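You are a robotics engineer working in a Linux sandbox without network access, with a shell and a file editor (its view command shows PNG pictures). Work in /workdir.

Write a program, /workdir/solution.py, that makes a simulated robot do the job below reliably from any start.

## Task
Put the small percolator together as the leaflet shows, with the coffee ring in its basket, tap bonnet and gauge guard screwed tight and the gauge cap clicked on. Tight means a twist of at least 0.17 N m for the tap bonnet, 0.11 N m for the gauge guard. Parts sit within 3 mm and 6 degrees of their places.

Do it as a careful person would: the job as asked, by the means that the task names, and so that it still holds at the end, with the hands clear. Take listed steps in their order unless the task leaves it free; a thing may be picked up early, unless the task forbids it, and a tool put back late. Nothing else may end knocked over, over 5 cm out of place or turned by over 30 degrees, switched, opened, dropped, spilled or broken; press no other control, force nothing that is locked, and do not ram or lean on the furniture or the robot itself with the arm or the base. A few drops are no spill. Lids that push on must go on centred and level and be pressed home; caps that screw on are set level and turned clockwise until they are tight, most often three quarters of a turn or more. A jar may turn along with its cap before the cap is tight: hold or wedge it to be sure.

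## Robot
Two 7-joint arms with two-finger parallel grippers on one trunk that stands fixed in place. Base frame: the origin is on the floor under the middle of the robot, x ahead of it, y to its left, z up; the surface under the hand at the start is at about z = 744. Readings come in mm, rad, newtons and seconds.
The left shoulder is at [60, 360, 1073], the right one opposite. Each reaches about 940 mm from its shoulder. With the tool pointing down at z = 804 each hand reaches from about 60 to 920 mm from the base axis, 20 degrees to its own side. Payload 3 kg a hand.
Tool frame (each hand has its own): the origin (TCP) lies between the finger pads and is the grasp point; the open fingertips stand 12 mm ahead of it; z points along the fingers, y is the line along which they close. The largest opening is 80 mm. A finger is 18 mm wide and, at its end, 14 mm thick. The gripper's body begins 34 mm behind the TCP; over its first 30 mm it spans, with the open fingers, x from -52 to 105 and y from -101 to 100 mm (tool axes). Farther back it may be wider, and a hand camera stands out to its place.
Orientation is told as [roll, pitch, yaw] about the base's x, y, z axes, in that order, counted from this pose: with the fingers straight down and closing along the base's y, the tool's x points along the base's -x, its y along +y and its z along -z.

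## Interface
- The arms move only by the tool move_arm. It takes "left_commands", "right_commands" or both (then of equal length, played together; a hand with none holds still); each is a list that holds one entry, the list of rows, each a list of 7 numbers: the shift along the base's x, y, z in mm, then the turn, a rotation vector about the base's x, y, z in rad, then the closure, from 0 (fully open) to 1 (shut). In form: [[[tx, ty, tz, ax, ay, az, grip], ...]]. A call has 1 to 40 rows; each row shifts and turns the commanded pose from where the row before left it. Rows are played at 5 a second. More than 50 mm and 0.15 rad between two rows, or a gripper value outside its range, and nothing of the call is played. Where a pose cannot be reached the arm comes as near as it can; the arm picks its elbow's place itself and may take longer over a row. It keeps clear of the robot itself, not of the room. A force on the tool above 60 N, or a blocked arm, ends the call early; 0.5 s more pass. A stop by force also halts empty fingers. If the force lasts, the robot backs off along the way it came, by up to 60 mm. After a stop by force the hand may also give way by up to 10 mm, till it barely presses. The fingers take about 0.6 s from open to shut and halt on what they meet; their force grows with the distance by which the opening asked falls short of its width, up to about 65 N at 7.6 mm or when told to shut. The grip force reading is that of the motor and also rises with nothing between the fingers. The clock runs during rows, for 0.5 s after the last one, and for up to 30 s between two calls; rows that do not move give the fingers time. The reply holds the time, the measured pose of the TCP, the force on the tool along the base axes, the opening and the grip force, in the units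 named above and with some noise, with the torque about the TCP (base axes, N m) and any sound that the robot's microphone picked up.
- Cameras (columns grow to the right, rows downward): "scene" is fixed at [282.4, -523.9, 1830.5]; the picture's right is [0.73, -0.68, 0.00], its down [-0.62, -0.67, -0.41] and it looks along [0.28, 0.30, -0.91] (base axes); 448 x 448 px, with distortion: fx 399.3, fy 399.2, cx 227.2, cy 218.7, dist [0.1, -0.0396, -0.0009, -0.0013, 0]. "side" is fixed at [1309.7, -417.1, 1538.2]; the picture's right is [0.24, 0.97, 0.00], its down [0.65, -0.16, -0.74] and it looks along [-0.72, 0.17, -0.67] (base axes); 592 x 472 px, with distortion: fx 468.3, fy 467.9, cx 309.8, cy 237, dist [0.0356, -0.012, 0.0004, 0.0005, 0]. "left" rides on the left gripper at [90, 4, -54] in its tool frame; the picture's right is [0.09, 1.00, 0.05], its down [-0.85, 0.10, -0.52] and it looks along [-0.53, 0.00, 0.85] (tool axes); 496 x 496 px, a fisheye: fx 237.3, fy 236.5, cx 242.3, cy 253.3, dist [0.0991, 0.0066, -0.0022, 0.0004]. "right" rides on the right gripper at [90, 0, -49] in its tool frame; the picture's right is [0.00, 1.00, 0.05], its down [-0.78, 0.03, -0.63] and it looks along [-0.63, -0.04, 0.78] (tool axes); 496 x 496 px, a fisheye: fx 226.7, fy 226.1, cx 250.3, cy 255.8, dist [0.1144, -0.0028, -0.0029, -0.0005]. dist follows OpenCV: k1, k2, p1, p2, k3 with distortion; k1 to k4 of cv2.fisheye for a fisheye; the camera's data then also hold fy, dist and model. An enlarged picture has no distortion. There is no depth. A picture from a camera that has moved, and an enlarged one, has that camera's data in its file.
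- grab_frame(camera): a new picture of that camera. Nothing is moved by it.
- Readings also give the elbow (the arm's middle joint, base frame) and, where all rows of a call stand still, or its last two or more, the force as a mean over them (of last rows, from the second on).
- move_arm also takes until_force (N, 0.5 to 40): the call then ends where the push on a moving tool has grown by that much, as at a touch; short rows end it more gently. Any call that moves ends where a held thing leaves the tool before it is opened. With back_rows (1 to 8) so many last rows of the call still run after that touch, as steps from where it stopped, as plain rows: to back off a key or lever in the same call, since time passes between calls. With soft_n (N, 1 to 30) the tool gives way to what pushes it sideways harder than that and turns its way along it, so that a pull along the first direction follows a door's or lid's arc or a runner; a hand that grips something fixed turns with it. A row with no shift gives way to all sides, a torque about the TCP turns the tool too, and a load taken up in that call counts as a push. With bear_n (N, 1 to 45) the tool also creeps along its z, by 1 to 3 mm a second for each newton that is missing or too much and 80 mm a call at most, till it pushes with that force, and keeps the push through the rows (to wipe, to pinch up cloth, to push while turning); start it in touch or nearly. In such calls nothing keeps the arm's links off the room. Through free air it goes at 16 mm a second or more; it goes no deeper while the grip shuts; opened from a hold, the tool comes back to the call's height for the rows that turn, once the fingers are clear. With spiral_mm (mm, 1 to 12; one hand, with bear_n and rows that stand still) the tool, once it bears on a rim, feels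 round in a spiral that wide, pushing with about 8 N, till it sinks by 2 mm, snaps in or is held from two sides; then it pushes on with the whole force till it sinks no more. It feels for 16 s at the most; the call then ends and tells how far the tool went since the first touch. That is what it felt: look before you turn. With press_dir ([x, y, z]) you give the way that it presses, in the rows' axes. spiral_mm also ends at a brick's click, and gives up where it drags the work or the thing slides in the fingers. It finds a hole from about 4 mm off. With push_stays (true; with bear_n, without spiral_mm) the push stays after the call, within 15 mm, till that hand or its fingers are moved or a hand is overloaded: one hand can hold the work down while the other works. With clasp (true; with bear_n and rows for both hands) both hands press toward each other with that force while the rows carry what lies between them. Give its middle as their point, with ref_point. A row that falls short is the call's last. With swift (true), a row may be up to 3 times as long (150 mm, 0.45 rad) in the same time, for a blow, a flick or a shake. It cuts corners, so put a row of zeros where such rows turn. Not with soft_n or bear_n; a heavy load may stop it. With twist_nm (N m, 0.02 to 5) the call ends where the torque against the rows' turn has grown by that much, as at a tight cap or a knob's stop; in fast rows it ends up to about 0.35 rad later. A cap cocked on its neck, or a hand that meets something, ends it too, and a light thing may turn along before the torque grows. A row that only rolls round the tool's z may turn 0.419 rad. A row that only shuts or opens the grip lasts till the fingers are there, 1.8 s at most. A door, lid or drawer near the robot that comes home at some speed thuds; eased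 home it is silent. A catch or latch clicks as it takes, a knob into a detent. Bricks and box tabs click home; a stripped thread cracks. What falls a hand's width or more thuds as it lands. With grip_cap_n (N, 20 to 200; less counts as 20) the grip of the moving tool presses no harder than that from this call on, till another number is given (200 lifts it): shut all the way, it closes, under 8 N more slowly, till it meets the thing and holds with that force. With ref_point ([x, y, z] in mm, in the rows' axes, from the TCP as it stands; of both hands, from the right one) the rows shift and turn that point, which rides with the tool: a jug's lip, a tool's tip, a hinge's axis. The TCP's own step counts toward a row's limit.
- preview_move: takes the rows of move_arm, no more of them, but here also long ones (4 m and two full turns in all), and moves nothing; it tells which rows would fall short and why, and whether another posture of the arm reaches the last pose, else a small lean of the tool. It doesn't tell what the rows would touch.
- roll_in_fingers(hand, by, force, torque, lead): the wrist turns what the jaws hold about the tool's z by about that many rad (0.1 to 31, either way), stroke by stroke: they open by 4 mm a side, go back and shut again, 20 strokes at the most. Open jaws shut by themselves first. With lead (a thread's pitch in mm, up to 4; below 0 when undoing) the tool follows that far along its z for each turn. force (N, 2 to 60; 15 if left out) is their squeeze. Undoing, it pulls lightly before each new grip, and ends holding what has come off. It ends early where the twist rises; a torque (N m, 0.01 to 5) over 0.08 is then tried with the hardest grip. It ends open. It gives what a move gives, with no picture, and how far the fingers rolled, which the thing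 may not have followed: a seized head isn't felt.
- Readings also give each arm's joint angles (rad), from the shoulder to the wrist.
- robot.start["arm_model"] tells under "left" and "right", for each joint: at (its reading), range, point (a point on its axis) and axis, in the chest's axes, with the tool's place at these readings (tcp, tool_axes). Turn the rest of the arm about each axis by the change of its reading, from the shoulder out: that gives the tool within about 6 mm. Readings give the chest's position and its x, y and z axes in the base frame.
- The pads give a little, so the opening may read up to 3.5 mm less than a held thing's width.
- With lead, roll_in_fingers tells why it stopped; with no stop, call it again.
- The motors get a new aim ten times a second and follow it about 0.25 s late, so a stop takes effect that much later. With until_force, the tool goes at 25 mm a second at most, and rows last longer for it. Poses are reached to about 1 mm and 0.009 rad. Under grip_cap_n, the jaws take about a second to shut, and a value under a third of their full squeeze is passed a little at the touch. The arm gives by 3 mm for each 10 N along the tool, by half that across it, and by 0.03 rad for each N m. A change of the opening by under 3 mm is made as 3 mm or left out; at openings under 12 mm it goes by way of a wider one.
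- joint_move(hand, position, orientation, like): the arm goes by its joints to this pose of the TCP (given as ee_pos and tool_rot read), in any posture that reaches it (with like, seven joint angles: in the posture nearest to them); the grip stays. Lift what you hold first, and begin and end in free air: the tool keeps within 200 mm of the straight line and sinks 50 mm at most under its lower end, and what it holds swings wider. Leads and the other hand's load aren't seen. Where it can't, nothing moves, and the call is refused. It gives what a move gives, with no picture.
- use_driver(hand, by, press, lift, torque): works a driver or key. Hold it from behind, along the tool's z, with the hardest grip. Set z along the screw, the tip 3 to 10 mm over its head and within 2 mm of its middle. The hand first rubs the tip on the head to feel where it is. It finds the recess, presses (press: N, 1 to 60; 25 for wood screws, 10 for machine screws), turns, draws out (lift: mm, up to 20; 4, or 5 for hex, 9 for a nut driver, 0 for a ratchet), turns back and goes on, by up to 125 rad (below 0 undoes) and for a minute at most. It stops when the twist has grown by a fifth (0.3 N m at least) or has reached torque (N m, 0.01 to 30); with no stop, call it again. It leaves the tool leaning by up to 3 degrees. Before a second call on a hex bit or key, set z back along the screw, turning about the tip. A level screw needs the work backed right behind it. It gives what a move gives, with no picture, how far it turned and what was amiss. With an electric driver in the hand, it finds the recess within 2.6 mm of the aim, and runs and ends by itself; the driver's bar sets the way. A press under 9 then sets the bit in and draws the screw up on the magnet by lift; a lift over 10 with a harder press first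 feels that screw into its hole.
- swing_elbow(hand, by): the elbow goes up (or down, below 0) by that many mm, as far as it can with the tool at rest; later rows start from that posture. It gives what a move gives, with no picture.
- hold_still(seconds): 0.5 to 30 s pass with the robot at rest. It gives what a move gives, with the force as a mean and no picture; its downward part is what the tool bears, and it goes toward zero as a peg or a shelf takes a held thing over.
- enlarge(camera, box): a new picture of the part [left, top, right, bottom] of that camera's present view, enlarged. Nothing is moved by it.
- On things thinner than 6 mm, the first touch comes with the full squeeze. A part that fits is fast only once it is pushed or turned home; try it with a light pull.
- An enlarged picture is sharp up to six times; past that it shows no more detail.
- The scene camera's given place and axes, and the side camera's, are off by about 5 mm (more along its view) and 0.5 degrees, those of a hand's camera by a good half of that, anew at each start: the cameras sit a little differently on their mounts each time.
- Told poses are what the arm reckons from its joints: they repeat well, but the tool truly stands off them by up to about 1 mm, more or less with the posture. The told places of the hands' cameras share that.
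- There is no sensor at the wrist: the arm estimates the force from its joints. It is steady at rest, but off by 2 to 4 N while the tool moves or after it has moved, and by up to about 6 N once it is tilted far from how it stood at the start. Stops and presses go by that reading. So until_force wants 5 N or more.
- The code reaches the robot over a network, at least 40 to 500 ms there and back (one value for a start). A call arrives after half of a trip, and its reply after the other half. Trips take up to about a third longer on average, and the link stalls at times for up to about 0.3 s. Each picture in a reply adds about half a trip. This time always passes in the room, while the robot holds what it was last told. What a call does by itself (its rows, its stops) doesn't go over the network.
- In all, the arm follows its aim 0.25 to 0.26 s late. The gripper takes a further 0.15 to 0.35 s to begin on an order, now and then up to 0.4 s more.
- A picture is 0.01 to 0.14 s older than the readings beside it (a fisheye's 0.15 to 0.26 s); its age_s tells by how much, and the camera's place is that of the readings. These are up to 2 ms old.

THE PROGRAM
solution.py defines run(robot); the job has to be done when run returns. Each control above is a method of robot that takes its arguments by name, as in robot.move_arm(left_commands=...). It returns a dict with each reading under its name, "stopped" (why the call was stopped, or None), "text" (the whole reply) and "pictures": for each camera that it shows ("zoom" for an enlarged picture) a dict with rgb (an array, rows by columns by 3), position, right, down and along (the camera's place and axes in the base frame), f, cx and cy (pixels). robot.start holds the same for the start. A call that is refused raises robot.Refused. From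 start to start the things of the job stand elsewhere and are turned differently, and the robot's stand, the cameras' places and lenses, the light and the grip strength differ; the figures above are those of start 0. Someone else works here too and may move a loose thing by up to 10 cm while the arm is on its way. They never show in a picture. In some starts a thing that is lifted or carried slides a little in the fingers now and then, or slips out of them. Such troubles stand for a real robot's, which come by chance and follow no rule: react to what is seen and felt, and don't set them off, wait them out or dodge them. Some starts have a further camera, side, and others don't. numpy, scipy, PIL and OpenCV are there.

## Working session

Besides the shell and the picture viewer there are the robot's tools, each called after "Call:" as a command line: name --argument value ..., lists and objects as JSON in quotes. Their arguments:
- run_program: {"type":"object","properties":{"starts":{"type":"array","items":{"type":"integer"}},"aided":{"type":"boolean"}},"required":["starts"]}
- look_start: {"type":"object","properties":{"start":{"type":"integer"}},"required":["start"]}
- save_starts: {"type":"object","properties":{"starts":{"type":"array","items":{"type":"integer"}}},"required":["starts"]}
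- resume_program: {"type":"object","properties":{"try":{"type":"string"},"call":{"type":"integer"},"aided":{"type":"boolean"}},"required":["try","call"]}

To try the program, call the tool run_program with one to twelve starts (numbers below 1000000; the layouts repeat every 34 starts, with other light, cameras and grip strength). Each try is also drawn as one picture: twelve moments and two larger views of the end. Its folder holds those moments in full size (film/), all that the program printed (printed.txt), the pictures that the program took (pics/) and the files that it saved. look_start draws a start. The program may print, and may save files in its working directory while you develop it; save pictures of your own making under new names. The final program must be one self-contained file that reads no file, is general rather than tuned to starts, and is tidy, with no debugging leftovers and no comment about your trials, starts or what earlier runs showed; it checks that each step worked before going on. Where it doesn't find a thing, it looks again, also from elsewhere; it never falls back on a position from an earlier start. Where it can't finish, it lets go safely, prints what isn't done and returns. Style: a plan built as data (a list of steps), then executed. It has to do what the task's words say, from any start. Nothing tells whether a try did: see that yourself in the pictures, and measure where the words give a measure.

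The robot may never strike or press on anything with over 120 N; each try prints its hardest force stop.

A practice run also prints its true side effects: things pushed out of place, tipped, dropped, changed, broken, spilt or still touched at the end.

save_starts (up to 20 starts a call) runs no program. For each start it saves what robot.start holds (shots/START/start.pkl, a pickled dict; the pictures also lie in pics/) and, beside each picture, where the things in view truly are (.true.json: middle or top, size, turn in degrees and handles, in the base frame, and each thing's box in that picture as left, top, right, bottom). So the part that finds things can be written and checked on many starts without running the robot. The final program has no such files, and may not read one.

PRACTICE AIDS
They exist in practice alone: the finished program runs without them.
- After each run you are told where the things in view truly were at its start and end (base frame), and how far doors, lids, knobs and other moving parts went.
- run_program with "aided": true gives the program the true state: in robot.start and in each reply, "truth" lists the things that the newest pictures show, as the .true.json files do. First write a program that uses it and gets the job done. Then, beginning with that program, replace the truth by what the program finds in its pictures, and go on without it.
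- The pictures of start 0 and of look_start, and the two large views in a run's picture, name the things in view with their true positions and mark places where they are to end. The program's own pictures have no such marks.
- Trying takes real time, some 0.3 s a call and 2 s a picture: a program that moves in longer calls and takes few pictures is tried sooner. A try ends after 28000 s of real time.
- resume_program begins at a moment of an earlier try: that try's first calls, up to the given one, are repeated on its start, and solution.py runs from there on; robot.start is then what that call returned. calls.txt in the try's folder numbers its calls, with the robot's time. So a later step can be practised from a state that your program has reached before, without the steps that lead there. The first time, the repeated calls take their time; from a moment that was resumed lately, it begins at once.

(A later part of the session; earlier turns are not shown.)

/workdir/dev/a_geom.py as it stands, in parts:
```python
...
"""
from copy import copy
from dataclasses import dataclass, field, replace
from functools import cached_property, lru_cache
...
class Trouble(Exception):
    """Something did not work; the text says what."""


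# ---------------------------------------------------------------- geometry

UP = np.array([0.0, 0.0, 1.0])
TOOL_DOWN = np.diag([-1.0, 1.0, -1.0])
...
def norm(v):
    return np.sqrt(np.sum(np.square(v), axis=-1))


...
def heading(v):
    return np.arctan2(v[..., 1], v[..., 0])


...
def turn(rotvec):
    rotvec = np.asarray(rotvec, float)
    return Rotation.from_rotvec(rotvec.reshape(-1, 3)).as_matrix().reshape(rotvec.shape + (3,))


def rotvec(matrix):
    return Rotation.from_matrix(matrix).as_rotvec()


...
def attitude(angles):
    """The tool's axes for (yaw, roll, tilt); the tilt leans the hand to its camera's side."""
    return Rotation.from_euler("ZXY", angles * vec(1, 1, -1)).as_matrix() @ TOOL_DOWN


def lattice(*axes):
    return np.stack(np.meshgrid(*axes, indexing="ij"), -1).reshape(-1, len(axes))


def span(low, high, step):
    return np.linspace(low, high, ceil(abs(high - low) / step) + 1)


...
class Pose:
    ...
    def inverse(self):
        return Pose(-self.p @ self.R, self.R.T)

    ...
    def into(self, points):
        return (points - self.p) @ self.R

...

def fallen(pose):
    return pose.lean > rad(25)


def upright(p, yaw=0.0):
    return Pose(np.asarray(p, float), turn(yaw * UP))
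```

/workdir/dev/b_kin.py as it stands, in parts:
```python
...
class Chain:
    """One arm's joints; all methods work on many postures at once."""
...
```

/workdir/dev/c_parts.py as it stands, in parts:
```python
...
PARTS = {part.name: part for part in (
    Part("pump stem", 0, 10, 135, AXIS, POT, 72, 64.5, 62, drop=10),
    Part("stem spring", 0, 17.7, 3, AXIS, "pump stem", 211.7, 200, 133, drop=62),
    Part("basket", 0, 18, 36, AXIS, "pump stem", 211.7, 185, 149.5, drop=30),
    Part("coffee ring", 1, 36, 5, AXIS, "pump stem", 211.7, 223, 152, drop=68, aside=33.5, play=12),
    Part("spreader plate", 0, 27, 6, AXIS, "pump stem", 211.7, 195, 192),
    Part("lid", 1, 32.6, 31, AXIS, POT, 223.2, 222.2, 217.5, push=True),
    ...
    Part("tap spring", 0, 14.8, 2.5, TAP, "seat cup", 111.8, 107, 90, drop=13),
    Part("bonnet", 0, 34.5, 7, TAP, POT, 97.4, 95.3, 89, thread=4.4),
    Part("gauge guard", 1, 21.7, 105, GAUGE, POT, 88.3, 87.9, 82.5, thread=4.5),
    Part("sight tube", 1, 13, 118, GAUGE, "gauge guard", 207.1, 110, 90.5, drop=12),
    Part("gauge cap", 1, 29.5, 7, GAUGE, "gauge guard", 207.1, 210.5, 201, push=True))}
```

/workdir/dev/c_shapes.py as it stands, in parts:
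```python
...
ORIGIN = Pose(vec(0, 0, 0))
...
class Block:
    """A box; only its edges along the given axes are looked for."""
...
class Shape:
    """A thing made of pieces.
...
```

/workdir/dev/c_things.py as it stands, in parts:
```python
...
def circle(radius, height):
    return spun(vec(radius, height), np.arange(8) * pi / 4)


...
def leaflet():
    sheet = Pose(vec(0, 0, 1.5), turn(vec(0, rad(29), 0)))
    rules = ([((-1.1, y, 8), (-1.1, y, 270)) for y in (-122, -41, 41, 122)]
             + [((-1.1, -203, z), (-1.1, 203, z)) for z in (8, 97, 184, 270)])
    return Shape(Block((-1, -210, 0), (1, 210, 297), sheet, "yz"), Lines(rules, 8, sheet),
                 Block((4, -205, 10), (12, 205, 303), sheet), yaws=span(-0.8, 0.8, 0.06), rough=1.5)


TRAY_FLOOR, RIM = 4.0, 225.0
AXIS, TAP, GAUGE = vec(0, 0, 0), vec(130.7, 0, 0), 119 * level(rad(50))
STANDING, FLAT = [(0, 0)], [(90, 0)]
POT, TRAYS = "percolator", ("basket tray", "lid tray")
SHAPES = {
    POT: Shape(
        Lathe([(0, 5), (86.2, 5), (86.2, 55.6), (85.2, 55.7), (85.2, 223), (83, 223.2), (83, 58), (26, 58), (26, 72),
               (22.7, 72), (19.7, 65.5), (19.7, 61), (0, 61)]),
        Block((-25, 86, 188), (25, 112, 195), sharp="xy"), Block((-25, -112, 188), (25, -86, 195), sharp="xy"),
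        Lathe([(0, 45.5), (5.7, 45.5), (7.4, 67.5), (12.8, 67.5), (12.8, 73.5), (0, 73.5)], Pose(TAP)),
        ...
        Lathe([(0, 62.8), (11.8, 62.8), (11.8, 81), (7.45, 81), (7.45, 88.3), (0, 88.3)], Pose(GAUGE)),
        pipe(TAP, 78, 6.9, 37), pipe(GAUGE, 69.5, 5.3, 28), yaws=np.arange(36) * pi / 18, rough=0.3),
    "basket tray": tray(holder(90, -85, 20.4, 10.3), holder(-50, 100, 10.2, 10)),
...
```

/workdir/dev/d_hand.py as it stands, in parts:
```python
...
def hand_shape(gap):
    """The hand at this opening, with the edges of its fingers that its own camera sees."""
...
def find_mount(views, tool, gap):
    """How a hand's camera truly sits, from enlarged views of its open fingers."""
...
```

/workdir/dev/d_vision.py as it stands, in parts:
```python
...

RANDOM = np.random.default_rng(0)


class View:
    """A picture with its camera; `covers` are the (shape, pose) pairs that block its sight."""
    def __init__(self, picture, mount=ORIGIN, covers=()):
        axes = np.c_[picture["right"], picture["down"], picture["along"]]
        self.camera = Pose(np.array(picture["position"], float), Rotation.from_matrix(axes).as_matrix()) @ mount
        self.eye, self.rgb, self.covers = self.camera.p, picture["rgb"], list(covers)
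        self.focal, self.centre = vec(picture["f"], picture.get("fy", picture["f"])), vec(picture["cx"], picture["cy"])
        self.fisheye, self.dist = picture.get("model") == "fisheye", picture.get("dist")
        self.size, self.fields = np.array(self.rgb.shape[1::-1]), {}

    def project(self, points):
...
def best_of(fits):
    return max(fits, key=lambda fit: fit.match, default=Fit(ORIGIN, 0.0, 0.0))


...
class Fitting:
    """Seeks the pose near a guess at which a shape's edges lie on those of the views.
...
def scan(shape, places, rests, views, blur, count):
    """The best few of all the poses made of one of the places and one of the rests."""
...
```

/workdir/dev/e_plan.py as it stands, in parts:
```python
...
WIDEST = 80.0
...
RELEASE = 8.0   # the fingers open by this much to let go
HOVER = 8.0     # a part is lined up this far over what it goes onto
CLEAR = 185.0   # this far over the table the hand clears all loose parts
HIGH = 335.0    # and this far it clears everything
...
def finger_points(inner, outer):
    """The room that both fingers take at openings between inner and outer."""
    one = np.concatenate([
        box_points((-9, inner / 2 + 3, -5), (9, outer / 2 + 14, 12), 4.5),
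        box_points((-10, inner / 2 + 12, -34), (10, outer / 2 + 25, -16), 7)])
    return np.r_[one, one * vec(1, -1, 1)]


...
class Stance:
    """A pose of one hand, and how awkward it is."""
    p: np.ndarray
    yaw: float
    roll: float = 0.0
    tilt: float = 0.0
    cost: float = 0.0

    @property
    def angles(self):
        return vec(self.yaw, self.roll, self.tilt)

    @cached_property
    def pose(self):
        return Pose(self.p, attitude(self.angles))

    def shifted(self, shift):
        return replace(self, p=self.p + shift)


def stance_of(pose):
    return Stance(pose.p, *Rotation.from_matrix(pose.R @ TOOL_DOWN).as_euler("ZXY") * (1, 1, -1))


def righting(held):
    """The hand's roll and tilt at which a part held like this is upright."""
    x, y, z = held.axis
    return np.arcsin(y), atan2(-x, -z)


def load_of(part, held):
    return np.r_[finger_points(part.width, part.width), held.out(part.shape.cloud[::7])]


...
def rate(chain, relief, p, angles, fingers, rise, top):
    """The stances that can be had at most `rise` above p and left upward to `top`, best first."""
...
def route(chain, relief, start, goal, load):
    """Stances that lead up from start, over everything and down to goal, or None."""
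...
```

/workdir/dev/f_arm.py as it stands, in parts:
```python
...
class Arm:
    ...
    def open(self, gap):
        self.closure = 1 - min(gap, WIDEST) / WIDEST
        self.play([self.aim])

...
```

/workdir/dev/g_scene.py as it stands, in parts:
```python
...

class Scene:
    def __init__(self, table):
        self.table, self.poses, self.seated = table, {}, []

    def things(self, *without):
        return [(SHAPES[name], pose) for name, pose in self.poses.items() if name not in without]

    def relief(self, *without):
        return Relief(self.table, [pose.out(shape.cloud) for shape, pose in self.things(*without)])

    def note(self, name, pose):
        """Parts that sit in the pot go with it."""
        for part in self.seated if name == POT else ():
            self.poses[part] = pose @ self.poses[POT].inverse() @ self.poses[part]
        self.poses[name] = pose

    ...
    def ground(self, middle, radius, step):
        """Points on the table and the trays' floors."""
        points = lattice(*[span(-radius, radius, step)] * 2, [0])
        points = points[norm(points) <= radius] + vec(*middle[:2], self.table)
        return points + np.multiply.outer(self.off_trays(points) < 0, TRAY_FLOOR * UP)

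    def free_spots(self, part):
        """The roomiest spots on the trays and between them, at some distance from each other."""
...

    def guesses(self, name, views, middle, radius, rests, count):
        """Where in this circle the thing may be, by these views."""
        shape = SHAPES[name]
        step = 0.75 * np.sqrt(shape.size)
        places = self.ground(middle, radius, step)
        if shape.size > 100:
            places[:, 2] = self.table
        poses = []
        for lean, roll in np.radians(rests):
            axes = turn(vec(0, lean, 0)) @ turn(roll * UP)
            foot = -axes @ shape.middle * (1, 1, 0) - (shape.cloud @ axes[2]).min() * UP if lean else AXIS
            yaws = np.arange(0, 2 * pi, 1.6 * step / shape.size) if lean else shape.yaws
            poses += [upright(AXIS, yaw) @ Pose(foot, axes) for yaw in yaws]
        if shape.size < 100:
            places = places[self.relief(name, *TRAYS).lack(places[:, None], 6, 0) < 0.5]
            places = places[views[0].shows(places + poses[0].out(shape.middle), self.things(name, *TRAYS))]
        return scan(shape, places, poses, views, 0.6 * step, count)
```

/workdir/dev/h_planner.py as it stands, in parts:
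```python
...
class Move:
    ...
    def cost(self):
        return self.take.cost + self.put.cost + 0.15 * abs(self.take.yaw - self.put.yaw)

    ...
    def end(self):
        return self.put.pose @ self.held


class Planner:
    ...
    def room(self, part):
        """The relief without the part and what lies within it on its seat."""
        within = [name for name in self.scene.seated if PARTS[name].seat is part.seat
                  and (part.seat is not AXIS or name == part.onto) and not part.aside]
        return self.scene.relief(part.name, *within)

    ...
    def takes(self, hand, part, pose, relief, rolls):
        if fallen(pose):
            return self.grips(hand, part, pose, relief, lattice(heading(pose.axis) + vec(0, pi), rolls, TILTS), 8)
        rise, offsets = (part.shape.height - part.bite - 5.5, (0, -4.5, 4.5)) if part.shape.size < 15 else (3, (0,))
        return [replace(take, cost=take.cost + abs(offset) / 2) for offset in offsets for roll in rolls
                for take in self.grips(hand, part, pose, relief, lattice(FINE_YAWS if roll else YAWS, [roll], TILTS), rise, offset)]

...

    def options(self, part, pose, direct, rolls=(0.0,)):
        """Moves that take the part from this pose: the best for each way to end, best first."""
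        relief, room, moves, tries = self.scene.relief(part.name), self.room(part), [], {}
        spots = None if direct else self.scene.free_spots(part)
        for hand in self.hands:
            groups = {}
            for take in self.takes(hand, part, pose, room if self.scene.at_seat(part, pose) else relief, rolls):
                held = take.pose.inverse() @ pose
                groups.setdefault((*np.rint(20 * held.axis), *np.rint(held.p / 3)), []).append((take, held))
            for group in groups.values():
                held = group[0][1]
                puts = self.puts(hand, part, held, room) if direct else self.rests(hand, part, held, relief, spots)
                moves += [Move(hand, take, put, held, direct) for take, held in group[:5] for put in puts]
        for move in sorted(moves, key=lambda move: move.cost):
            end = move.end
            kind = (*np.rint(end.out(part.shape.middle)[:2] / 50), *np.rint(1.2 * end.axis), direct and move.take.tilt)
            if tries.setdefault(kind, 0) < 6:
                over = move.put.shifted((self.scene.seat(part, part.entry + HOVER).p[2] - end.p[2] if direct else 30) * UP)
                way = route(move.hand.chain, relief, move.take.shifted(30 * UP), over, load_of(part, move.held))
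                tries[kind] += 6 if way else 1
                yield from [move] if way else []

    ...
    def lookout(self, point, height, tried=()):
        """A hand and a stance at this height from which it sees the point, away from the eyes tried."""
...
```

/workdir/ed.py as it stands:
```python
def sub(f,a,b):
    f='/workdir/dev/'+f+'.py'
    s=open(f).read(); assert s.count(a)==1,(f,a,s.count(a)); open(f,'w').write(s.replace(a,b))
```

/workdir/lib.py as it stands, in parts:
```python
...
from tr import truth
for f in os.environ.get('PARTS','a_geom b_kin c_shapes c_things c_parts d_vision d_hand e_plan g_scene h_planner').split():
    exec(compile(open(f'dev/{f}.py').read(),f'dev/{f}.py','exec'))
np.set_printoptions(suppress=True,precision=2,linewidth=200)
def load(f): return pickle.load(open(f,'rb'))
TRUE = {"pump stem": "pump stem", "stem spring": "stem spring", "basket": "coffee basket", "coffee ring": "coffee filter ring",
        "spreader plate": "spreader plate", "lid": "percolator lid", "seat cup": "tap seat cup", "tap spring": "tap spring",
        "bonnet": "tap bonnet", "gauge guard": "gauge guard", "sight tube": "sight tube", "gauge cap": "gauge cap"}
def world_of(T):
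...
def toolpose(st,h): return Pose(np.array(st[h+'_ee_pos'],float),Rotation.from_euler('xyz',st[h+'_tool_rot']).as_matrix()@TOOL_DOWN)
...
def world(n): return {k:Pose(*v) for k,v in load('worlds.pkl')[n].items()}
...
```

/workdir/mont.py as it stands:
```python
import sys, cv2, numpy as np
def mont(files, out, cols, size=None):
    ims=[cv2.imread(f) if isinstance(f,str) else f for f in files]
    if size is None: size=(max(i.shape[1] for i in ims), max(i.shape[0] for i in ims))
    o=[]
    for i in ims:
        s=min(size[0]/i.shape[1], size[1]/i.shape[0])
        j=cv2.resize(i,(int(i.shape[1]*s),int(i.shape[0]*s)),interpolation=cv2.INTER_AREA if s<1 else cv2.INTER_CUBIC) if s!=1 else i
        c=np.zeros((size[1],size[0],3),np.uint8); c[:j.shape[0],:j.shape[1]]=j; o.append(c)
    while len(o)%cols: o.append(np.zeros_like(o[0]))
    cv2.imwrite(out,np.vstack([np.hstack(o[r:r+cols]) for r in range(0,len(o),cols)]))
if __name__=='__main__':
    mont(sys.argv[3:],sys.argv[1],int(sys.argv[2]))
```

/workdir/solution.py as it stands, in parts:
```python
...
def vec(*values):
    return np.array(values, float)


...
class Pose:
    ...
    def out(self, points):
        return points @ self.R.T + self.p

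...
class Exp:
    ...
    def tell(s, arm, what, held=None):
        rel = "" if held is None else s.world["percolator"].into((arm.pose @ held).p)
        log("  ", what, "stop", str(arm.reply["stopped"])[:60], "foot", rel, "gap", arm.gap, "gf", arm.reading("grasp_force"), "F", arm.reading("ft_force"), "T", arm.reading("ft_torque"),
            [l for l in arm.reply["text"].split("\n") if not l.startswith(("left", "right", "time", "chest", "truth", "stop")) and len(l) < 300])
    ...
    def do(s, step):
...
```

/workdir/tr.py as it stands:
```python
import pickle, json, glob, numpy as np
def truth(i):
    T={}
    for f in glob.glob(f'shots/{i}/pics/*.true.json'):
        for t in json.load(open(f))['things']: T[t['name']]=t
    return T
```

View /workdir/v/a.png

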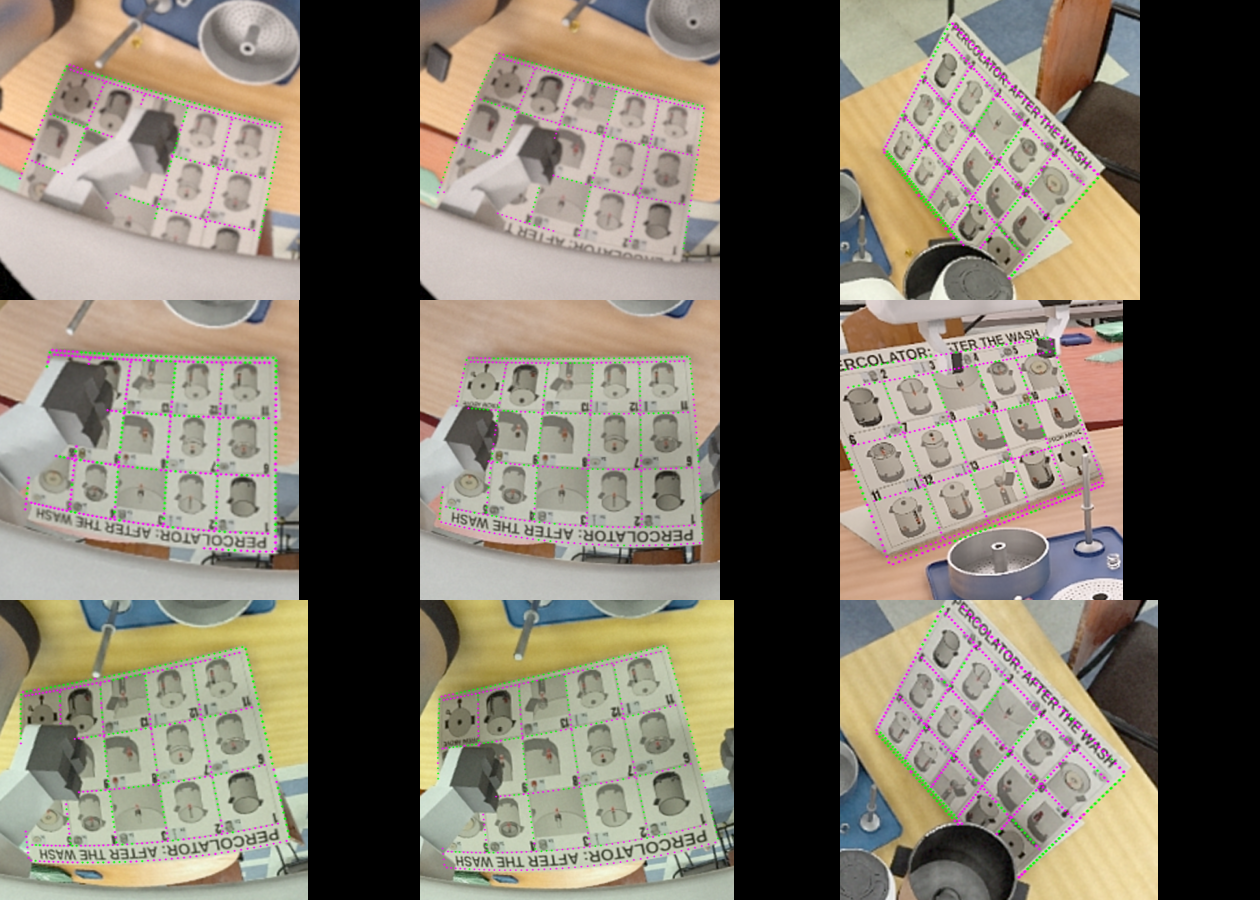

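```bash
cd /workdir && export OMP_NUM_THREADS=1 OPENBLAS_NUM_THREADS=1 && python - <<'E'
s=open('dev/c_things.py').read()
a=s.index('    rules = ('); b=s.index('TRAY_FLOOR, RIM')
s=s[:a]+'''    margins = [("grey", sheet.out(lattice([-1], [y], span(20, 280, 40)))) for y in (-190, 190)]
    return Shape(Block((-1, -210, 0), (1, 210, 297), sheet, "yz"), Block((4, -205, 10), (12, 205, 303), sheet),
                 spots=margins + [("warm", lattice([-25], span(-190, 190, 50), [0]))],
                 yaws=span(-0.8, 0.8, 0.06), rough=1.5)


'''+s[b:]
open('dev/c_things.py','w').write(s)
E
cat > t22.py <<'E'
from lib import *
for i in (list(range(36))+[49,83,1021,5004])[int(sys.argv[1])::2]:
    st=load(f'shots/{i}/start.pkl'); W=world(i); t=time.time(); out=[]
    cov=[(hand_shape(80.),toolpose(st,h)) for h in('left','right')]
    V={k:View(c,ORIGIN,cov) for k,c in st['pictures'].items()}; A=list(V.values())
    S=Scene(W[POT].p[2]); S.poses={k:W[k] for k in (POT,*TRAYS)}
    g=S.guesses('leaflet',A,W['basket tray'].out(vec(260,0,0)),300,STANDING,4); f=[S.fit('leaflet',p,A,14) for p in g]
    f.sort(key=lambda x:-x.match)
    for x in f:
        out.append('%s %.2f'%(W['basket tray'].into(x.pose.p)[:2].round(),x.match))
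    print(i,' | '.join(out),np.array([S.fit('leaflet',f[0].pose,[v],8).match for v in A]),'%.1fs'%(time.time()-t),flush=True)
E
(python t22.py 0 > v/o0 & python t22.py 1 > v/o1; wait; cat v/o0 v/o1)
```

```text
0 [279. -30.] 0.48 | [246. 122.] 0.39 | [231. 221.] 0.31 | [181. -78.] 0.10 [0.64 0.53 0.69 0.46] 2.3s
2 [266. -92.] 0.44 | [322.   1.] 0.30 | [248. 101.] 0.07 | [  97. -231.] 0.06 [0.58 0.61 0.61 0.74] 2.2s
4 [220.  89.] 0.40 | [ 274. -156.] 0.16 | [254. -77.] 0.13 | [ 139. -121.] 0.06 [0.38 0.6  0.57 0.49] 2.2s
6 [260.  52.] 0.34 | [251. 142.] 0.27 | [ 303. -277.] 0.10 | [ 229. -171.] 0.08 [0.47 0.23 0.57 0.46] 2.5s
8 [221. -97.] 0.57 | [ 185. -185.] 0.29 | [266.  61.] 0.20 | [181.  29.] 0.09 [0.5  0.63 0.53 0.57] 2.3s
10 [220.  31.] 0.39 | [170. 185.] 0.27 | [ 294. -212.] 0.25 | [ 121. -167.] 0.06 [0.57 0.57 0.59 0.61] 2.1s
12 [ 240. -117.] 0.40 | [216.  43.] 0.25 | [148. -70.] 0.09 | [ 262. -209.] 0.04 [0.54 0.64 0.59 0.47] 2.1s
14 [290. -44.] 0.45 | [ 290. -135.] 0.18 | [ 334. -211.] 0.15 | [207.  56.] 0.10 [0.62 0.37 0.51 0.55] 2.3s
16 [252.  35.] 0.37 | [280. 198.] 0.26 | [ 227. -118.] 0.16 | [152. -74.] 0.07 [0.6  0.3  0.59 0.54] 2.4s
18 [ 190. -144.] 0.59 | [ 301. -127.] 0.24 | [ 190. -233.] 0.22 | [  99. -193.] 0.08 [0.66 0.61 0.7  0.61] 2.2s
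20 [ 249. -102.] 0.46 | [ 230. -265.] 0.19 | [205. -16.] 0.13 | [ 143. -136.] 0.06 [0.59 0.41 0.66 0.66] 2.3s
22 [242. -42.] 0.40 | [223. 121.] 0.23 | [345. 171.] 0.13 | [356.  62.] 0.10 [0.59 0.53 0.77 0.4 ] 2.2s
24 [283. -41.] 0.44 | [279. 123.] 0.30 | [ 281. -212.] 0.24 | [351.  62.] 0.13 [0.54 0.63 0.6  0.62] 2.2s
26 [211. -38.] 0.52 | [ 149. -275.] 0.29 | [ 186. -140.] 0.28 | [ 358. -224.] 0.27 [0.58 0.44 0.56 0.79] 2.2s
28 [232. -35.] 0.42 | [ 248. -203.] 0.26 | [141. -78.] 0.09 | [ 134. -177.] 0.09 [0.5  0.58 0.7  0.73] 2.5s
30 [287. -75.] 0.32 | [267. 100.] 0.17 | [178. 161.] 0.08 | [165.  78.] 0.08 [0.34 0.41 0.47 0.62] 2.2s
32 [308. -84.] 0.42 | [325.  25.] 0.25 | [ 295. -172.] 0.24 | [ 189. -113.] 0.09 [0.43 0.56 0.58 0.58] 2.5s
34 [277. -36.] 0.54 | [238. 128.] 0.33 | [ 314. -200.] 0.27 | [374. -26.] 0.13 [0.74 0.61 0.68 0.55] 2.3s
49 [256.  -1.] 0.43 | [213. 106.] 0.30 | [ 338. -235.] 0.23 | [ 311. -158.] 0.19 [0.43 0.49 0.61 0.58] 2.3s
1021 [287.  -8.] 0.42 | [ 351. -166.] 0.22 | [ 388. -262.] 0.18 | [202. -76.] 0.12 [0.52 0.4  0.64 0.7 ] 2.2s
1 [280. -14.] 0.44 | [ 384. -248.] 0.19 | [334. -95.] 0.15 | [463. -52.] 0.08 [0.33 0.4  0.53 0.61] 2.2s
3 [266.  53.] 0.41 | [290. 207.] 0.29 | [252. -50.] 0.29 | [172. 171.] 0.13 [0.58 0.4  0.54 0.57] 1.9s
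5 [232. -28.] 0.28 | [ 178. -136.] 0.15 | [290.  66.] 0.11 | [ 165. -258.] 0.04 [0.65 0.26 0.59 0.29] 2.1s
7 [266. -51.] 0.44 | [260. 117.] 0.34 | [260. 202.] 0.25 | [138. 150.] 0.08 [0.59 0.37 0.7  0.54] 2.1s
9 [311.  36.] 0.36 | [282. -56.] 0.17 | [ 126. -112.] 0.10 | [211.  84.] 0.07 [0.5  0.2  0.62 0.45] 2.1s
11 [218. -33.] 0.50 | [251. 130.] 0.39 | [154.  63.] 0.09 | [  92. -195.] 0.04 [0.54 0.35 0.56 0.8 ] 2.2s
13 [227. -37.] 0.39 | [ 239. -207.] 0.14 | [281. 185.] 0.11 | [172.  47.] 0.09 [0.51 0.59 0.71 0.4 ] 2.2s
15 [258.   2.] 0.50 | [198. 160.] 0.40 | [ 356. -233.] 0.26 | [ 318. -157.] 0.23 [0.58 0.43 0.47 0.6 ] 2.0s
17 [264. -59.] 0.47 | [227. 106.] 0.35 | [184. 252.] 0.20 | [334. 117.] 0.07 [0.53 0.59 0.67 0.6 ] 2.2s
19 [289. -57.] 0.45 | [278. 133.] 0.12 | [ 401. -101.] 0.08 | [ 375. -180.] 0.02 [0.4  0.57 0.67 0.6 ] 2.2s
21 [283. -98.] 0.59 | [ 259. -263.] 0.34 | [306.  70.] 0.31 | [208. 100.] 0.12 [0.56 0.67 0.62 0.67] 2.1s
23 [254. -12.] 0.49 | [255. 156.] 0.31 | [180. 248.] 0.15 | [138.  58.] 0.13 [0.74 0.37 0.58 0.56] 2.4s
25 [289.  -5.] 0.36 | [151. -49.] 0.11 | [ 373. -252.] 0.09 | [ 244. -120.] 0.09 [0.64 0.48 0.5  0.53] 2.1s
27 [246. -28.] 0.47 | [206. 135.] 0.37 | [ 289. -193.] 0.22 | [ 94. 191.] 0.07 [0.54 0.5  0.54 0.55] 2.3s
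29 [266. -16.] 0.40 | [297. 148.] 0.28 | [167. 135.] 0.07 | [268. 163.] 0.06 [0.6  0.16 0.57 0.45] 2.1s
31 [256.  91.] 0.38 | [266. 174.] 0.21 | [ 360. -210.] 0.06 | [ 453. -187.] 0.04 [0.74 0.38 0.52 0.63] 2.1s
33 [290. -69.] 0.41 | [ 321. -154.] 0.26 | [193.  -5.] 0.09 | [  81. -166.] 0.06 [0.6  0.58 0.59 0.41] 2.4s
35 [282.  -9.] 0.42 | [222. 134.] 0.32 | [ 320. -113.] 0.13 | [324. 117.] 0.11 [0.59 0.42 0.5  0.51] 2.2s
83 [256.   8.] 0.46 | [ 313. -156.] 0.30 | [286. -78.] 0.29 | [ 361. -302.] 0.16 [0.53 0.71 0.68 0.58] 2.1s
5004 [259.  57.] 0.42 | [269. -35.] 0.28 | [ 292. -199.] 0.26 | [162.   8.] 0.08 [0.57 0.67 0.48 0.59] 2.6s
```

```bash
cd /workdir && cat > dev/f_arm.py <<'E'
# ---------------------------------------------------------------- the hands

class Arm:
    def __init__(self, robot, side):
        self.robot, self.side, self.reply = robot, side, robot.start
        self.chain, self.aim, self.settled = Chain(robot.start, side), self.pose, True
        self.closure = 1 - min(self.gap, WIDEST) / WIDEST

    def reading(self, name):
        return np.array(self.reply[f"{self.side}_{name}"], float)

    @property
    def pose(self):
        axes = Rotation.from_euler("xyz", self.reading("tool_rot")).as_matrix() @ TOOL_DOWN
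        return Pose(self.reading("ee_pos"), axes)

    @property
    def stance(self):
        return stance_of(self.aim)

    @property
    def gap(self):
        return float(self.reading("finger_gap"))

    def offset(self, stance):
        """How far the hand is from being right over or under this stance, turns counted in."""
        return norm((stance.p - self.aim.p)[:2]) + 100 * norm((stance.pose.R - self.aim.R).ravel())

    def ask(self, control, **arguments):
        try:
            return getattr(self.robot, control)(**arguments)
        except self.robot.Refused as refusal:
            raise Trouble(f"{control} was refused: {refusal}") from None

    def act(self, control, **arguments):
        self.reply, self.settled = self.ask(control, **arguments), False
        D.acted(self, control, arguments)  #D

    def play(self, poses, **options):
        """Goes through the poses, a row each; tells why it stopped early, or None."""
        for first in range(0, len(poses), 40):
            chunk = poses[first:first + 40]
            rows = [[*map(float, b.p - a.p), *map(float, rotvec(b.R @ a.R.T)), self.closure]
                    for a, b in zip([self.aim] + chunk, chunk)]
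            self.act("move_arm", **{f"{self.side}_commands": [rows]}, **options)
            now, self.aim = self.pose, chunk[-1]
            if self.reply["stopped"] or norm(now.p - self.aim.p) > 2 or norm(rotvec(now.R @ self.aim.R.T)) > 0.02:
                self.aim = now
            if self.reply["stopped"]:
                return self.reply["stopped"]
        return None

    def go(self, goal, step=35, **options):
        return self.play(line(self.aim, goal, step), **options)

    def shift(self, shift, step=35, **options):
        return self.go(self.aim.shifted(shift), step, **options)

    def follow(self, stances):
        """Travels along a route, and raises the elbow whenever it has sunk aside."""
        poses = [self.aim]
        for stance in stances:
            poses += line(poses[-1], stance.pose, 42)
        poses = poses[1:]
        while poses:
            if len(poses) > 4 and abs(self.reading("joint angles")[2]) > 0.3:
                self.act("swing_elbow", hand=self.side, by=150)
            q, count = self.reading("joint angles")[None], 0
            while count < len(poses) and (count < 4 or abs(q[0, 2]) < 0.55):
                q, _ = self.chain.solve(poses[count].p[None], poses[count].R[None], q, 3)
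                count += 1
            stop = self.play(poses[:count])
            if stop or norm(self.pose.p - poses[count - 1].p) > 10:
                raise Trouble(f"the {self.side} arm was held up on its way ({stop})")
            poses = poses[count:]

    def open(self, gap):
        self.closure = 1 - min(gap, WIDEST) / WIDEST
        self.play([self.aim])

    def shut(self, force):
        self.closure = 1.0
        self.play([self.aim], grip_cap_n=force)


class Hand(Arm):
    """An arm with its camera, and the part that it holds with that part's pose in the tool's frame."""

    def __init__(self, robot, side):
        super().__init__(robot, side)
        self.lens = View(robot.start["pictures"][side])
        self.bracket, self.mount = self.pose.inverse() @ self.lens.camera, ORIGIN
        self.part = self.held = None

    def shoot(self, control, name, **arguments):
        if not self.settled:
            time.sleep(0.25)  # a picture is that much older than its readings
            self.settled = True
        view = View(self.ask(control, camera=self.side, **arguments)["pictures"][name], self.mount)
        view.tool = view.camera @ (self.bracket @ self.mount).inverse()
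        view.covers = [(hand_shape(round(self.gap)), view.tool)]
        D.shot(self, view)  #D
        return view

    def frame(self):
        return self.shoot("grab_frame", self.side)

    def zoom(self, points, margin=8):
        """An enlarged view of these points and so many mm around them."""
        points = (self.pose @ self.bracket @ self.mount).into(points)
        pixels = self.lens.project(self.lens.camera.out(points))
        margin *= self.lens.focal[0] / norm(points.mean(0))
        middle = (pixels.min(0) + pixels.max(0)) / 2
        half = np.maximum(pixels.max(0) - middle + margin, 30)
        low, high = (middle - half).clip(10, self.lens.size - 70), (middle + half).clip(70, self.lens.size - 10)
        return self.shoot("enlarge", "zoom", box=[int(edge) for edge in (*low, *high)])

    def calibrate(self):
        if self.gap < WIDEST - 1:
            self.open(WIDEST)
        corners = vec(*[(x, y, z) for x in (-12, 14) for y, z in ((36, 16), (58, 16), (40, -34), (72, -34))])
        views = [self.zoom(corners * (1, sign, 1), 0) for sign in (1, -1)]
        mount, match = find_mount(views, views[0].tool, round(self.gap))
        D.log("mount", self.side, match, mount.p, np.degrees(rotvec(mount.R)))  #D
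        if match > SEEN:
            self.mount = self.mount @ mount
        return match > SEEN

    def past_part(self, view):
        """The view with the held part blocking it."""
        view = copy(view)
        view.covers = view.covers + [(self.part.shape, view.tool @ self.held)]
        return view

    def refit(self, views, things, slide):
        """Finds anew how the held part lies in the fingers; it may have slid by so much along its axis."""
        part, tool = self.part, views[0].tool
        if abs(self.gap - part.width + 1.5) > 4.5:
            raise Trouble(f"the {part.name} is not between the fingers")
        pose = tool @ self.held
        about = pose @ upright(pose.into(tool.p)[2] * UP, heading(tool.R[:, 1] @ pose.R) - pi / 2)
        spin = 0.1 * (part.shape.spins > 1)
        fit = Fitting(part.shape, pose, views, (1.2, 0.6, slide, 0.012, 0.03, spin), things, about).solve(3)
        if fit.match < SURE:
            doubt = (5, 1.5, 6, 0.08, 0.25, 4 * spin)
            fit = best_of([fit] + [Fitting(part.shape, pose, views, doubt, things, about).solve(reach)
                                   for reach in (6, 0.5 * part.shape.size)])
        D.fit("held", part.name, fit, pose, tool)  #D
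        if fit.match < FAINT:
            raise Trouble(f"the {part.name} is not seen in the fingers")
        self.held = tool.inverse() @ fit.pose


E
cat > dev/i_scout.py <<'E'
# ---------------------------------------------------------------- getting about and looking

class Scout:
    """Moves the hands about and keeps the scene up to date."""

    def __init__(self, robot):
        self.robot, self.scene = robot, Scene(TABLE)
        self.hands = [Hand(robot, side) for side in ("left", "right")]
        self.planner = Planner(self.hands, self.scene)

    def berth(self, hand):
        """Where a hand waits out of the way."""
        bearing = 0.85 * np.sign(hand.chain.shoulder[1])
        return Stance(vec(*(hand.chain.shoulder + 400 * level(bearing))[:2], self.scene.table + HIGH), bearing)

    def way(self, hand, start, goal):
        load = load_of(hand.part, hand.held) if hand.part else finger_points(hand.gap, hand.gap)
        return route(hand.chain, self.scene.relief(), start, goal, load)

    def travel(self, hand, goal):
        way = [goal] if hand.offset(goal) < 10 else self.way(hand, hand.stance, goal)
        if not way:
            via = replace(self.berth(hand), yaw=0.0).shifted(vec(150, -hand.chain.shoulder[1], 0))
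            legs = self.way(hand, hand.stance, via), self.way(hand, via, goal)
            if not all(legs):
                raise Trouble(f"the {hand.side} hand has no free way")
            way = legs[0] + legs[1]
        other = self.hands[hand is self.hands[0]]
        if min((stance.p[1] - other.aim.p[1]) * np.sign(hand.chain.shoulder[1]) for stance in way) < 430:
            self.park(other)
        D.log("  travel", hand.side, goal.p, np.degrees(goal.angles).round())  #D
        hand.follow(way)

    def park(self, hand):
        if hand.offset(self.berth(hand)) > 30:
            way = self.way(hand, hand.stance, self.berth(hand))
            if not way:
                raise Trouble(f"the {hand.side} hand has no free way")
            hand.follow(way)

    def visit(self, point, height, tried):
        """Takes a hand to where it sees the point from a new side."""
        hand, stance = self.planner.lookout(vec(*point[:2], self.scene.table), height, tried)
        self.travel(hand, stance)
        tried.append(hand.pose.out(hand.bracket.p))
        return hand

    def survey(self):
        """Finds the pot, the trays, the leaflet and all parts."""
        scene, tried = self.scene, []
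        for hand in self.hands:
            calibrated = hand.calibrate()
            if hand.aim.p[2] < TABLE + HIGH or not calibrated:
                hand.shift(max(TABLE + HIGH - hand.aim.p[2], 30) * UP)
            calibrated or hand.calibrate()
        views = [hand.frame() for hand in self.hands]
        views += [View(picture) for name, picture in self.robot.start["pictures"].items() if name in ("scene", "side")]
        for point in ((600, 200), (600, -400), (750, -100), None):
            if scene.sketch(views):
                break
            if not point:
                raise Trouble("the pot, the trays and the leaflet were not all found")
            views.append(self.visit(point, HIGH, tried).frame())
        D.scene(scene)  #D
        pot = [hand.zoom(scene.cloud(POT), 20) for hand in self.hands]
        scene.level(pot)
        for index, tray in enumerate(TRAYS):
            hand = self.visit(scene.poses[tray].p, HIGH, [])
            pot.append(hand.zoom(scene.cloud(POT)))
            scene.level(pot)
            frame = hand.frame()
            for name in (tray, "leaflet"):
                scene.refine(name, [frame], 10)
            self.search(hand, [name for name in PARTS if PARTS[name].tray == index], scene.poses[tray].p, 300, frame)
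            tried.append(frame.eye)
        for name in PARTS:
            if name not in scene.poses and not self.find(name, scene.poses[TRAYS[PARTS[name].tray]].p, 300, tried):
                raise Trouble(f"the {name} was not found")
        D.scene(scene)  #D

    def examine(self, hand, name, pose, reach=4):
        view = hand.zoom(pose.out(SHAPES[name].cloud), reach + 6)
        fit = self.scene.fit(name, pose, [view], reach, spin=True)
        D.fit("examine", name, fit, pose)  #D
        return fit

    def spot(self, hand, name, areas):
        """Seeks a part in these (view, middle, radius), and notes it if an enlarged view bears it out."""
        scene, best = self.scene, best_of([])
        for rests in (STANDING, SHAPES[name].lying):
            if rests and best.match < SURE:
                fits = [scene.fit(name, guess, [view], 5) for view, middle, radius in areas
                        for guess in scene.guesses(name, [view], middle, radius, rests, 5 if len(areas) == 1 else 2)]
                for fit in sorted(fits, key=lambda fit: -fit.match)[:3]:
                    if fit.match > 0.15 and fit.sight > 0.4 and best.match < SURE:
                        best = best_of([best, self.examine(hand, name, fit.pose)])
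        if best.match > SEEN and best.sight > 0.4:
            scene.note(name, best.pose)

    def search(self, hand, names, middle, radius, frame=None):
        """Seeks these parts in a circle from where the hand is: first all of it at once, then piece by piece."""
        middle, names = vec(*middle[:2], self.scene.table), sorted(names, key=lambda name: -SHAPES[name].size)
        pieces = [(middle + 0.7 * radius * way, 0.5 * radius) for way in [AXIS, *level(np.arange(6) * pi / 3)]]
        for circles in [[(middle, radius)]] + [pieces] * (radius > 200):
            names = [name for name in names if name not in self.scene.poses]
            areas = [(frame or hand.frame() if size > 200 else hand.zoom(at + circle(size, 20), 20), at, size)
                     for at, size in circles if names]
            for name in names:
                self.spot(hand, name, areas)

    def find(self, name, near, radius, tried=()):
        """Seeks a part from one place after another, first around the given point."""
        tried, scene = list(tried), self.scene
        around = sorted((scene.poses[thing].p for thing in (POT, *TRAYS)), key=lambda point: norm(point - near))
        D.log("FIND", name, near, radius)  #D
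        for middle, size, height in ([(near, radius, CLEAR + 50), (near, 300, HIGH), (near, radius, CLEAR + 50)]
                                     + [(point, 350, HIGH) for point in around]):
            missing = [other for other in PARTS if other not in scene.poses]
            self.search(self.visit(middle, height, tried), missing, middle, size)
            if name in scene.poses:
                return True
        return False

    def review(self, hand, point):
        """Checks what stands around a point, and seeks what is gone; tells whether all was in its place."""
        frame, scene, before = hand.frame(), self.scene, self.scene.loose()
        for tray in TRAYS:
            if norm((scene.poses[tray].p - point)[:2]) < 260:
                scene.refine(tray, [frame], 3)
        for name, pose in before.items():
            fit = scene.fit(name, pose, [frame], 3) if norm((pose.p - point)[:2]) < 260 else best_of([])
            if fit.sight > 0.6 and (fit.match < SEEN or norm(fit.pose.p - pose.p) > 4):
                D.fit("suspect", name, fit, pose)  #D
                fit = self.examine(hand, name, pose)
                if fit.match > SEEN:
                    scene.note(name, fit.pose)
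                elif fit.match < FAINT and fit.sight > 0.5:
                    scene.forget(name)
        for name, pose in before.items():
            self.search(hand, [name], pose.p, SHOVE)
        for name, pose in before.items():
            name in scene.poses or self.find(name, pose.p, SHOVE, [frame.eye])
        return (norm(hand.pose.p - frame.tool.p) < 2
                and all(name in scene.poses and norm(scene.poses[name].p - pose.p) < 6 for name, pose in before.items()))


E
cat > dev/j_job.py <<'E'
# ---------------------------------------------------------------- the job

GRIP, FIRM_GRIP = 25, 55  # N
TOUCH = 6.5               # N


class Job(Scout):
    def approach(self, part):
        """Brings a hand right over the part, looking on the way; tells the move that it is to make."""
        scene, ready = self.scene, None
        for _ in range(8):
            if part.name not in scene.poses and not self.find(part.name, scene.last[part.name], SHOVE + 60):
                raise DeadEnd(f"the {part.name} was not found")
            move = self.planner.move(part)
            hand, take = move.hand, move.take
            D.log(" plan", hand.side, "direct" if move.direct else "RELAY", np.degrees(take.angles).round(), np.degrees(move.put.angles).round(), move.cost)  #D
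            if hand is ready and hand.offset(take) < 10:
                return move
            ready, low = None, max(scene.cloud(part.name)[:, 2].max() + 32, scene.table + 80, take.p[2] + 35)
            if abs(hand.gap - part.width - part.play) > 2:
                hand.open(part.width + part.play)
            for height in [scene.table + CLEAR] * int(low < scene.table + CLEAR - 30) + [low]:
                self.travel(hand, take.shifted((height - take.p[2]) * UP))
                if not self.review(hand, take.p):
                    break
            else:
                hand.first_view = hand.zoom(scene.cloud(part.name))
                if scene.refine(part.name, [hand.first_view], 4, FAINT):
                    ready = hand
                else:
                    scene.forget(part.name)
        raise Trouble(f"no hand got over the {part.name}")

    def take(self, part, move):
        hand, scene, pose = move.hand, self.scene, self.scene.poses[part.name]
        above = move.take.shifted((hand.aim.p[2] - move.take.p[2] - 8) * UP).pose
        hand.play(line(hand.aim, above, 5) + line(above, move.take.pose, 5), until_force=TOUCH)
        if hand.pose.p[2] > move.take.p[2] + 5:
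            raise Trouble(f"the hand met something over the {part.name}")
        things, views = scene.things(part.name), [hand.first_view, hand.zoom(scene.cloud(part.name))]
        fit = Fitting(part.shape, pose, views, (1.5, 1.5, 1.5) + (0.03 * fallen(pose),) * 3, things).solve(2.5)
        D.fit("at", part.name, fit, pose, views[1].tool)  #D
        if fit.match < FAINT:
            raise Trouble(f"the {part.name} was not where the hand came down")
        grasp = pose.into(move.take.p)[2] * UP
        miss = (move.take.p - hand.pose.p + fit.pose.out(grasp) - pose.out(grasp)) * (1, 1, not hand.reply["stopped"])
        if norm(miss) > 1.5:
            hand.shift(miss, 2, until_force=TOUCH)
        hand.shut(GRIP)
        held = hand.pose.inverse() @ fit.pose
        hand.part, hand.held = part, held.shifted(vec(0, -held.out(grasp)[1] - part.aside, 0))
        scene.forget(part.name)
        D.log("  shut gap", hand.gap, "miss", miss)  #D
        hand.refit([hand.zoom(fit.pose.out(part.shape.cloud))], things, 0.5)
        hand.follow([hand.stance.shifted(height * UP) for height in (4, 10, 18, 30)])

    def let_go(self, hand):
        """Opens the fingers and draws them up clear of the part."""
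        part, pose = hand.part, hand.pose @ hand.held
        hand.open(part.width + RELEASE)
        hand.part = None
        self.scene.note(part.name, pose)
        hand.shift(max(self.scene.cloud(part.name)[:, 2].max() + 32 - hand.aim.p[2], 25) * UP, 12)

    def set_down(self, hand, planned=None):
        """Sets the held part on a free spot, as near as may be to the planned stance."""
        part, scene = hand.part, self.scene
        spots = scene.free_spots(part)
        for height in (45, 30):
            stances = self.planner.rests(hand, part, hand.held, scene.relief(), spots)
            if not stances:
                raise Trouble(f"there is no free spot for the {part.name}")
            planned = min(stances, key=lambda stance: stance.cost + (planned is not None and stance.distance(planned)))
            self.travel(hand, planned.shifted(height * UP))
            hand.refit([hand.frame()], scene.things(), 1.5)
        hand.play(line(hand.aim, planned.shifted(5 * UP).pose, 5)
                  + line(planned.shifted(5 * UP).pose, planned.shifted(-1.5 * UP).pose, 1.3), until_force=TOUCH)
        self.let_go(hand)

    def fit_pot(self, part, views, reach):
        """Finds the pot anew, and what the part goes onto; tells the point at which it enters there."""
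        scene, about = self.scene, self.scene.seat(part, part.entry)
        fit = best_of([])
        for reach in (reach, 10, 25):
            if fit.match < FAINT:
                doubt = (0.7 * reach, 0.7 * reach, 1.0, 0.002, 0.002, 0.003 * reach)
                fit = Fitting(SHAPES[POT], scene.poses[POT], views, doubt, scene.things(POT), about).solve(reach)
        D.fit("pot", POT, fit, scene.poses[POT], views[-1].tool, part.seat + part.entry * UP)  #D
        if fit.match < FAINT:
            raise Trouble("the pot is not where it was")
        scene.note(POT, fit.pose)
        if part.onto == POT:
            return scene.seat(part, part.entry).p
        onto, pose = PARTS[part.onto], scene.poses[part.onto]
        fit = Fitting(onto.shape, pose, views, (0.6, 0.6, 0.8, 0.012, 0.012, 0), scene.things(onto.name), pose).solve(3)
        D.fit("onto", onto.name, fit, pose, views[-1].tool, (part.entry - onto.home) * UP)  #D
        if fit.match > FAINT:
            scene.note(onto.name, fit.pose)
        return scene.poses[onto.name].out((part.entry - onto.home) * UP)

    def hover(self, hand):
        """The stance in which the held part hangs over its seat, and how far it can go down from there."""
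        part = hand.part
        puts = self.planner.puts(hand, part, hand.held, self.planner.room(part))
        for put in sorted(puts, key=lambda put: put.cost + min(2, hand.offset(put) / 20) + hand.offset(put) / 900):
            depth = self.scene.seat(part, part.entry + HOVER).p[2] - (put.pose @ hand.held).p[2]
            hover = put.shifted(depth * UP)
            if hand.offset(hover) < 10 or self.way(hand, hand.stance, hover):
                return hover, depth
        raise Trouble(f"the {part.name} cannot reach its place as it lies in the fingers")

    def line_up(self, hand):
        """Holds the part over its seat and looks at both; tells where it enters and how low its foot can go."""
        part, scene, wide = hand.part, self.scene, hand.part.shape.radius > 40
        hover, _ = self.hover(hand)
        steps = [(part.shape.radius + 8) * level(hover.yaw + swing) for swing in (0, 0.6, -0.6, 1.2, -1.2) if wide]
        asides = [hover.shifted(step + 42 * UP) for step in steps]
        self.travel(hand, next((aside for aside in asides if self.planner.fits(hand, aside)), hover.shifted(42 * UP)))
        around = scene.seat(part, part.entry).out(np.r_[circle(24, 0), circle(24, -40)])
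        views = [hand.frame(), hand.zoom(around, 60 * wide + 5)]
        hand.refit(views[:1], scene.things(), 1.2)
        views = [hand.past_part(view) for view in views]
        self.fit_pot(part, views, 4)
        hover, depth = self.hover(hand)
        self.travel(hand, hover)
        near = hand.zoom(np.r_[around, (hand.pose @ hand.held).out(part.shape.cloud)], 20 * wide + 4)
        hand.refit([near], scene.things(), 0.8)
        mouth = self.fit_pot(part, views[not wide:] + [hand.past_part(near)], 2)
        return mouth, mouth[2] + HOVER - depth

    def lower(self, hand, mouth, floor):
        """Lowers the held part upright through the mouth; tells the height of its foot in the pot."""
        part, scene = hand.part, self.scene
        base = mouth[2] - part.entry
        floor -= 2.5 * (floor < base + part.rest + 0.5)
        R = attitude(vec(hand.stance.yaw, *righting(hand.held)))
        centre = scene.seat(part, 0).p if part.onto == "pump stem" else mouth
        heights = [mouth[2] + HOVER] * 2
        while heights[-1] > floor:
            slow = heights[-1] > mouth[2] - 22 or heights[-1] < max(floor, base + part.inside * part.push) + 12
            heights.append(max(floor, heights[-1] - (1.5 if slow else 5)))
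        shares = np.interp(heights, (mouth[2] - 45, mouth[2] - 15), (1, 0))
        poses = [Pose(vec(*(mouth + share * (centre - mouth))[:2], height) - R @ hand.held.p, R)
                 for share, height in zip(shares, heights)]
        hand.play(line(hand.aim, poses[0], 3) + poses[1:], until_force=TOUCH)
        D.log("  lowered to", (hand.pose @ hand.held).p[2] - base, "floor", floor - base, "off", ((hand.pose @ hand.held).p - mouth)[:2], "F", hand.reading("ft_force"))  #D
        hand.refit([hand.zoom((hand.pose @ hand.held).out(part.shape.cloud))], scene.things(), 0.6)
        D.truly(part)  #D
        return (hand.pose @ hand.held).p[2] - base

    def press(self, hand, base):
        """Presses the held part home, no harder than it takes."""
        part = hand.part
        hand.shut(FIRM_GRIP)
        for force in (16, 26, 35, 44):
            hand.play([hand.aim] * 9, bear_n=force, press_dir=[0, 0, -1])
            height = (hand.pose @ hand.held).p[2] - base
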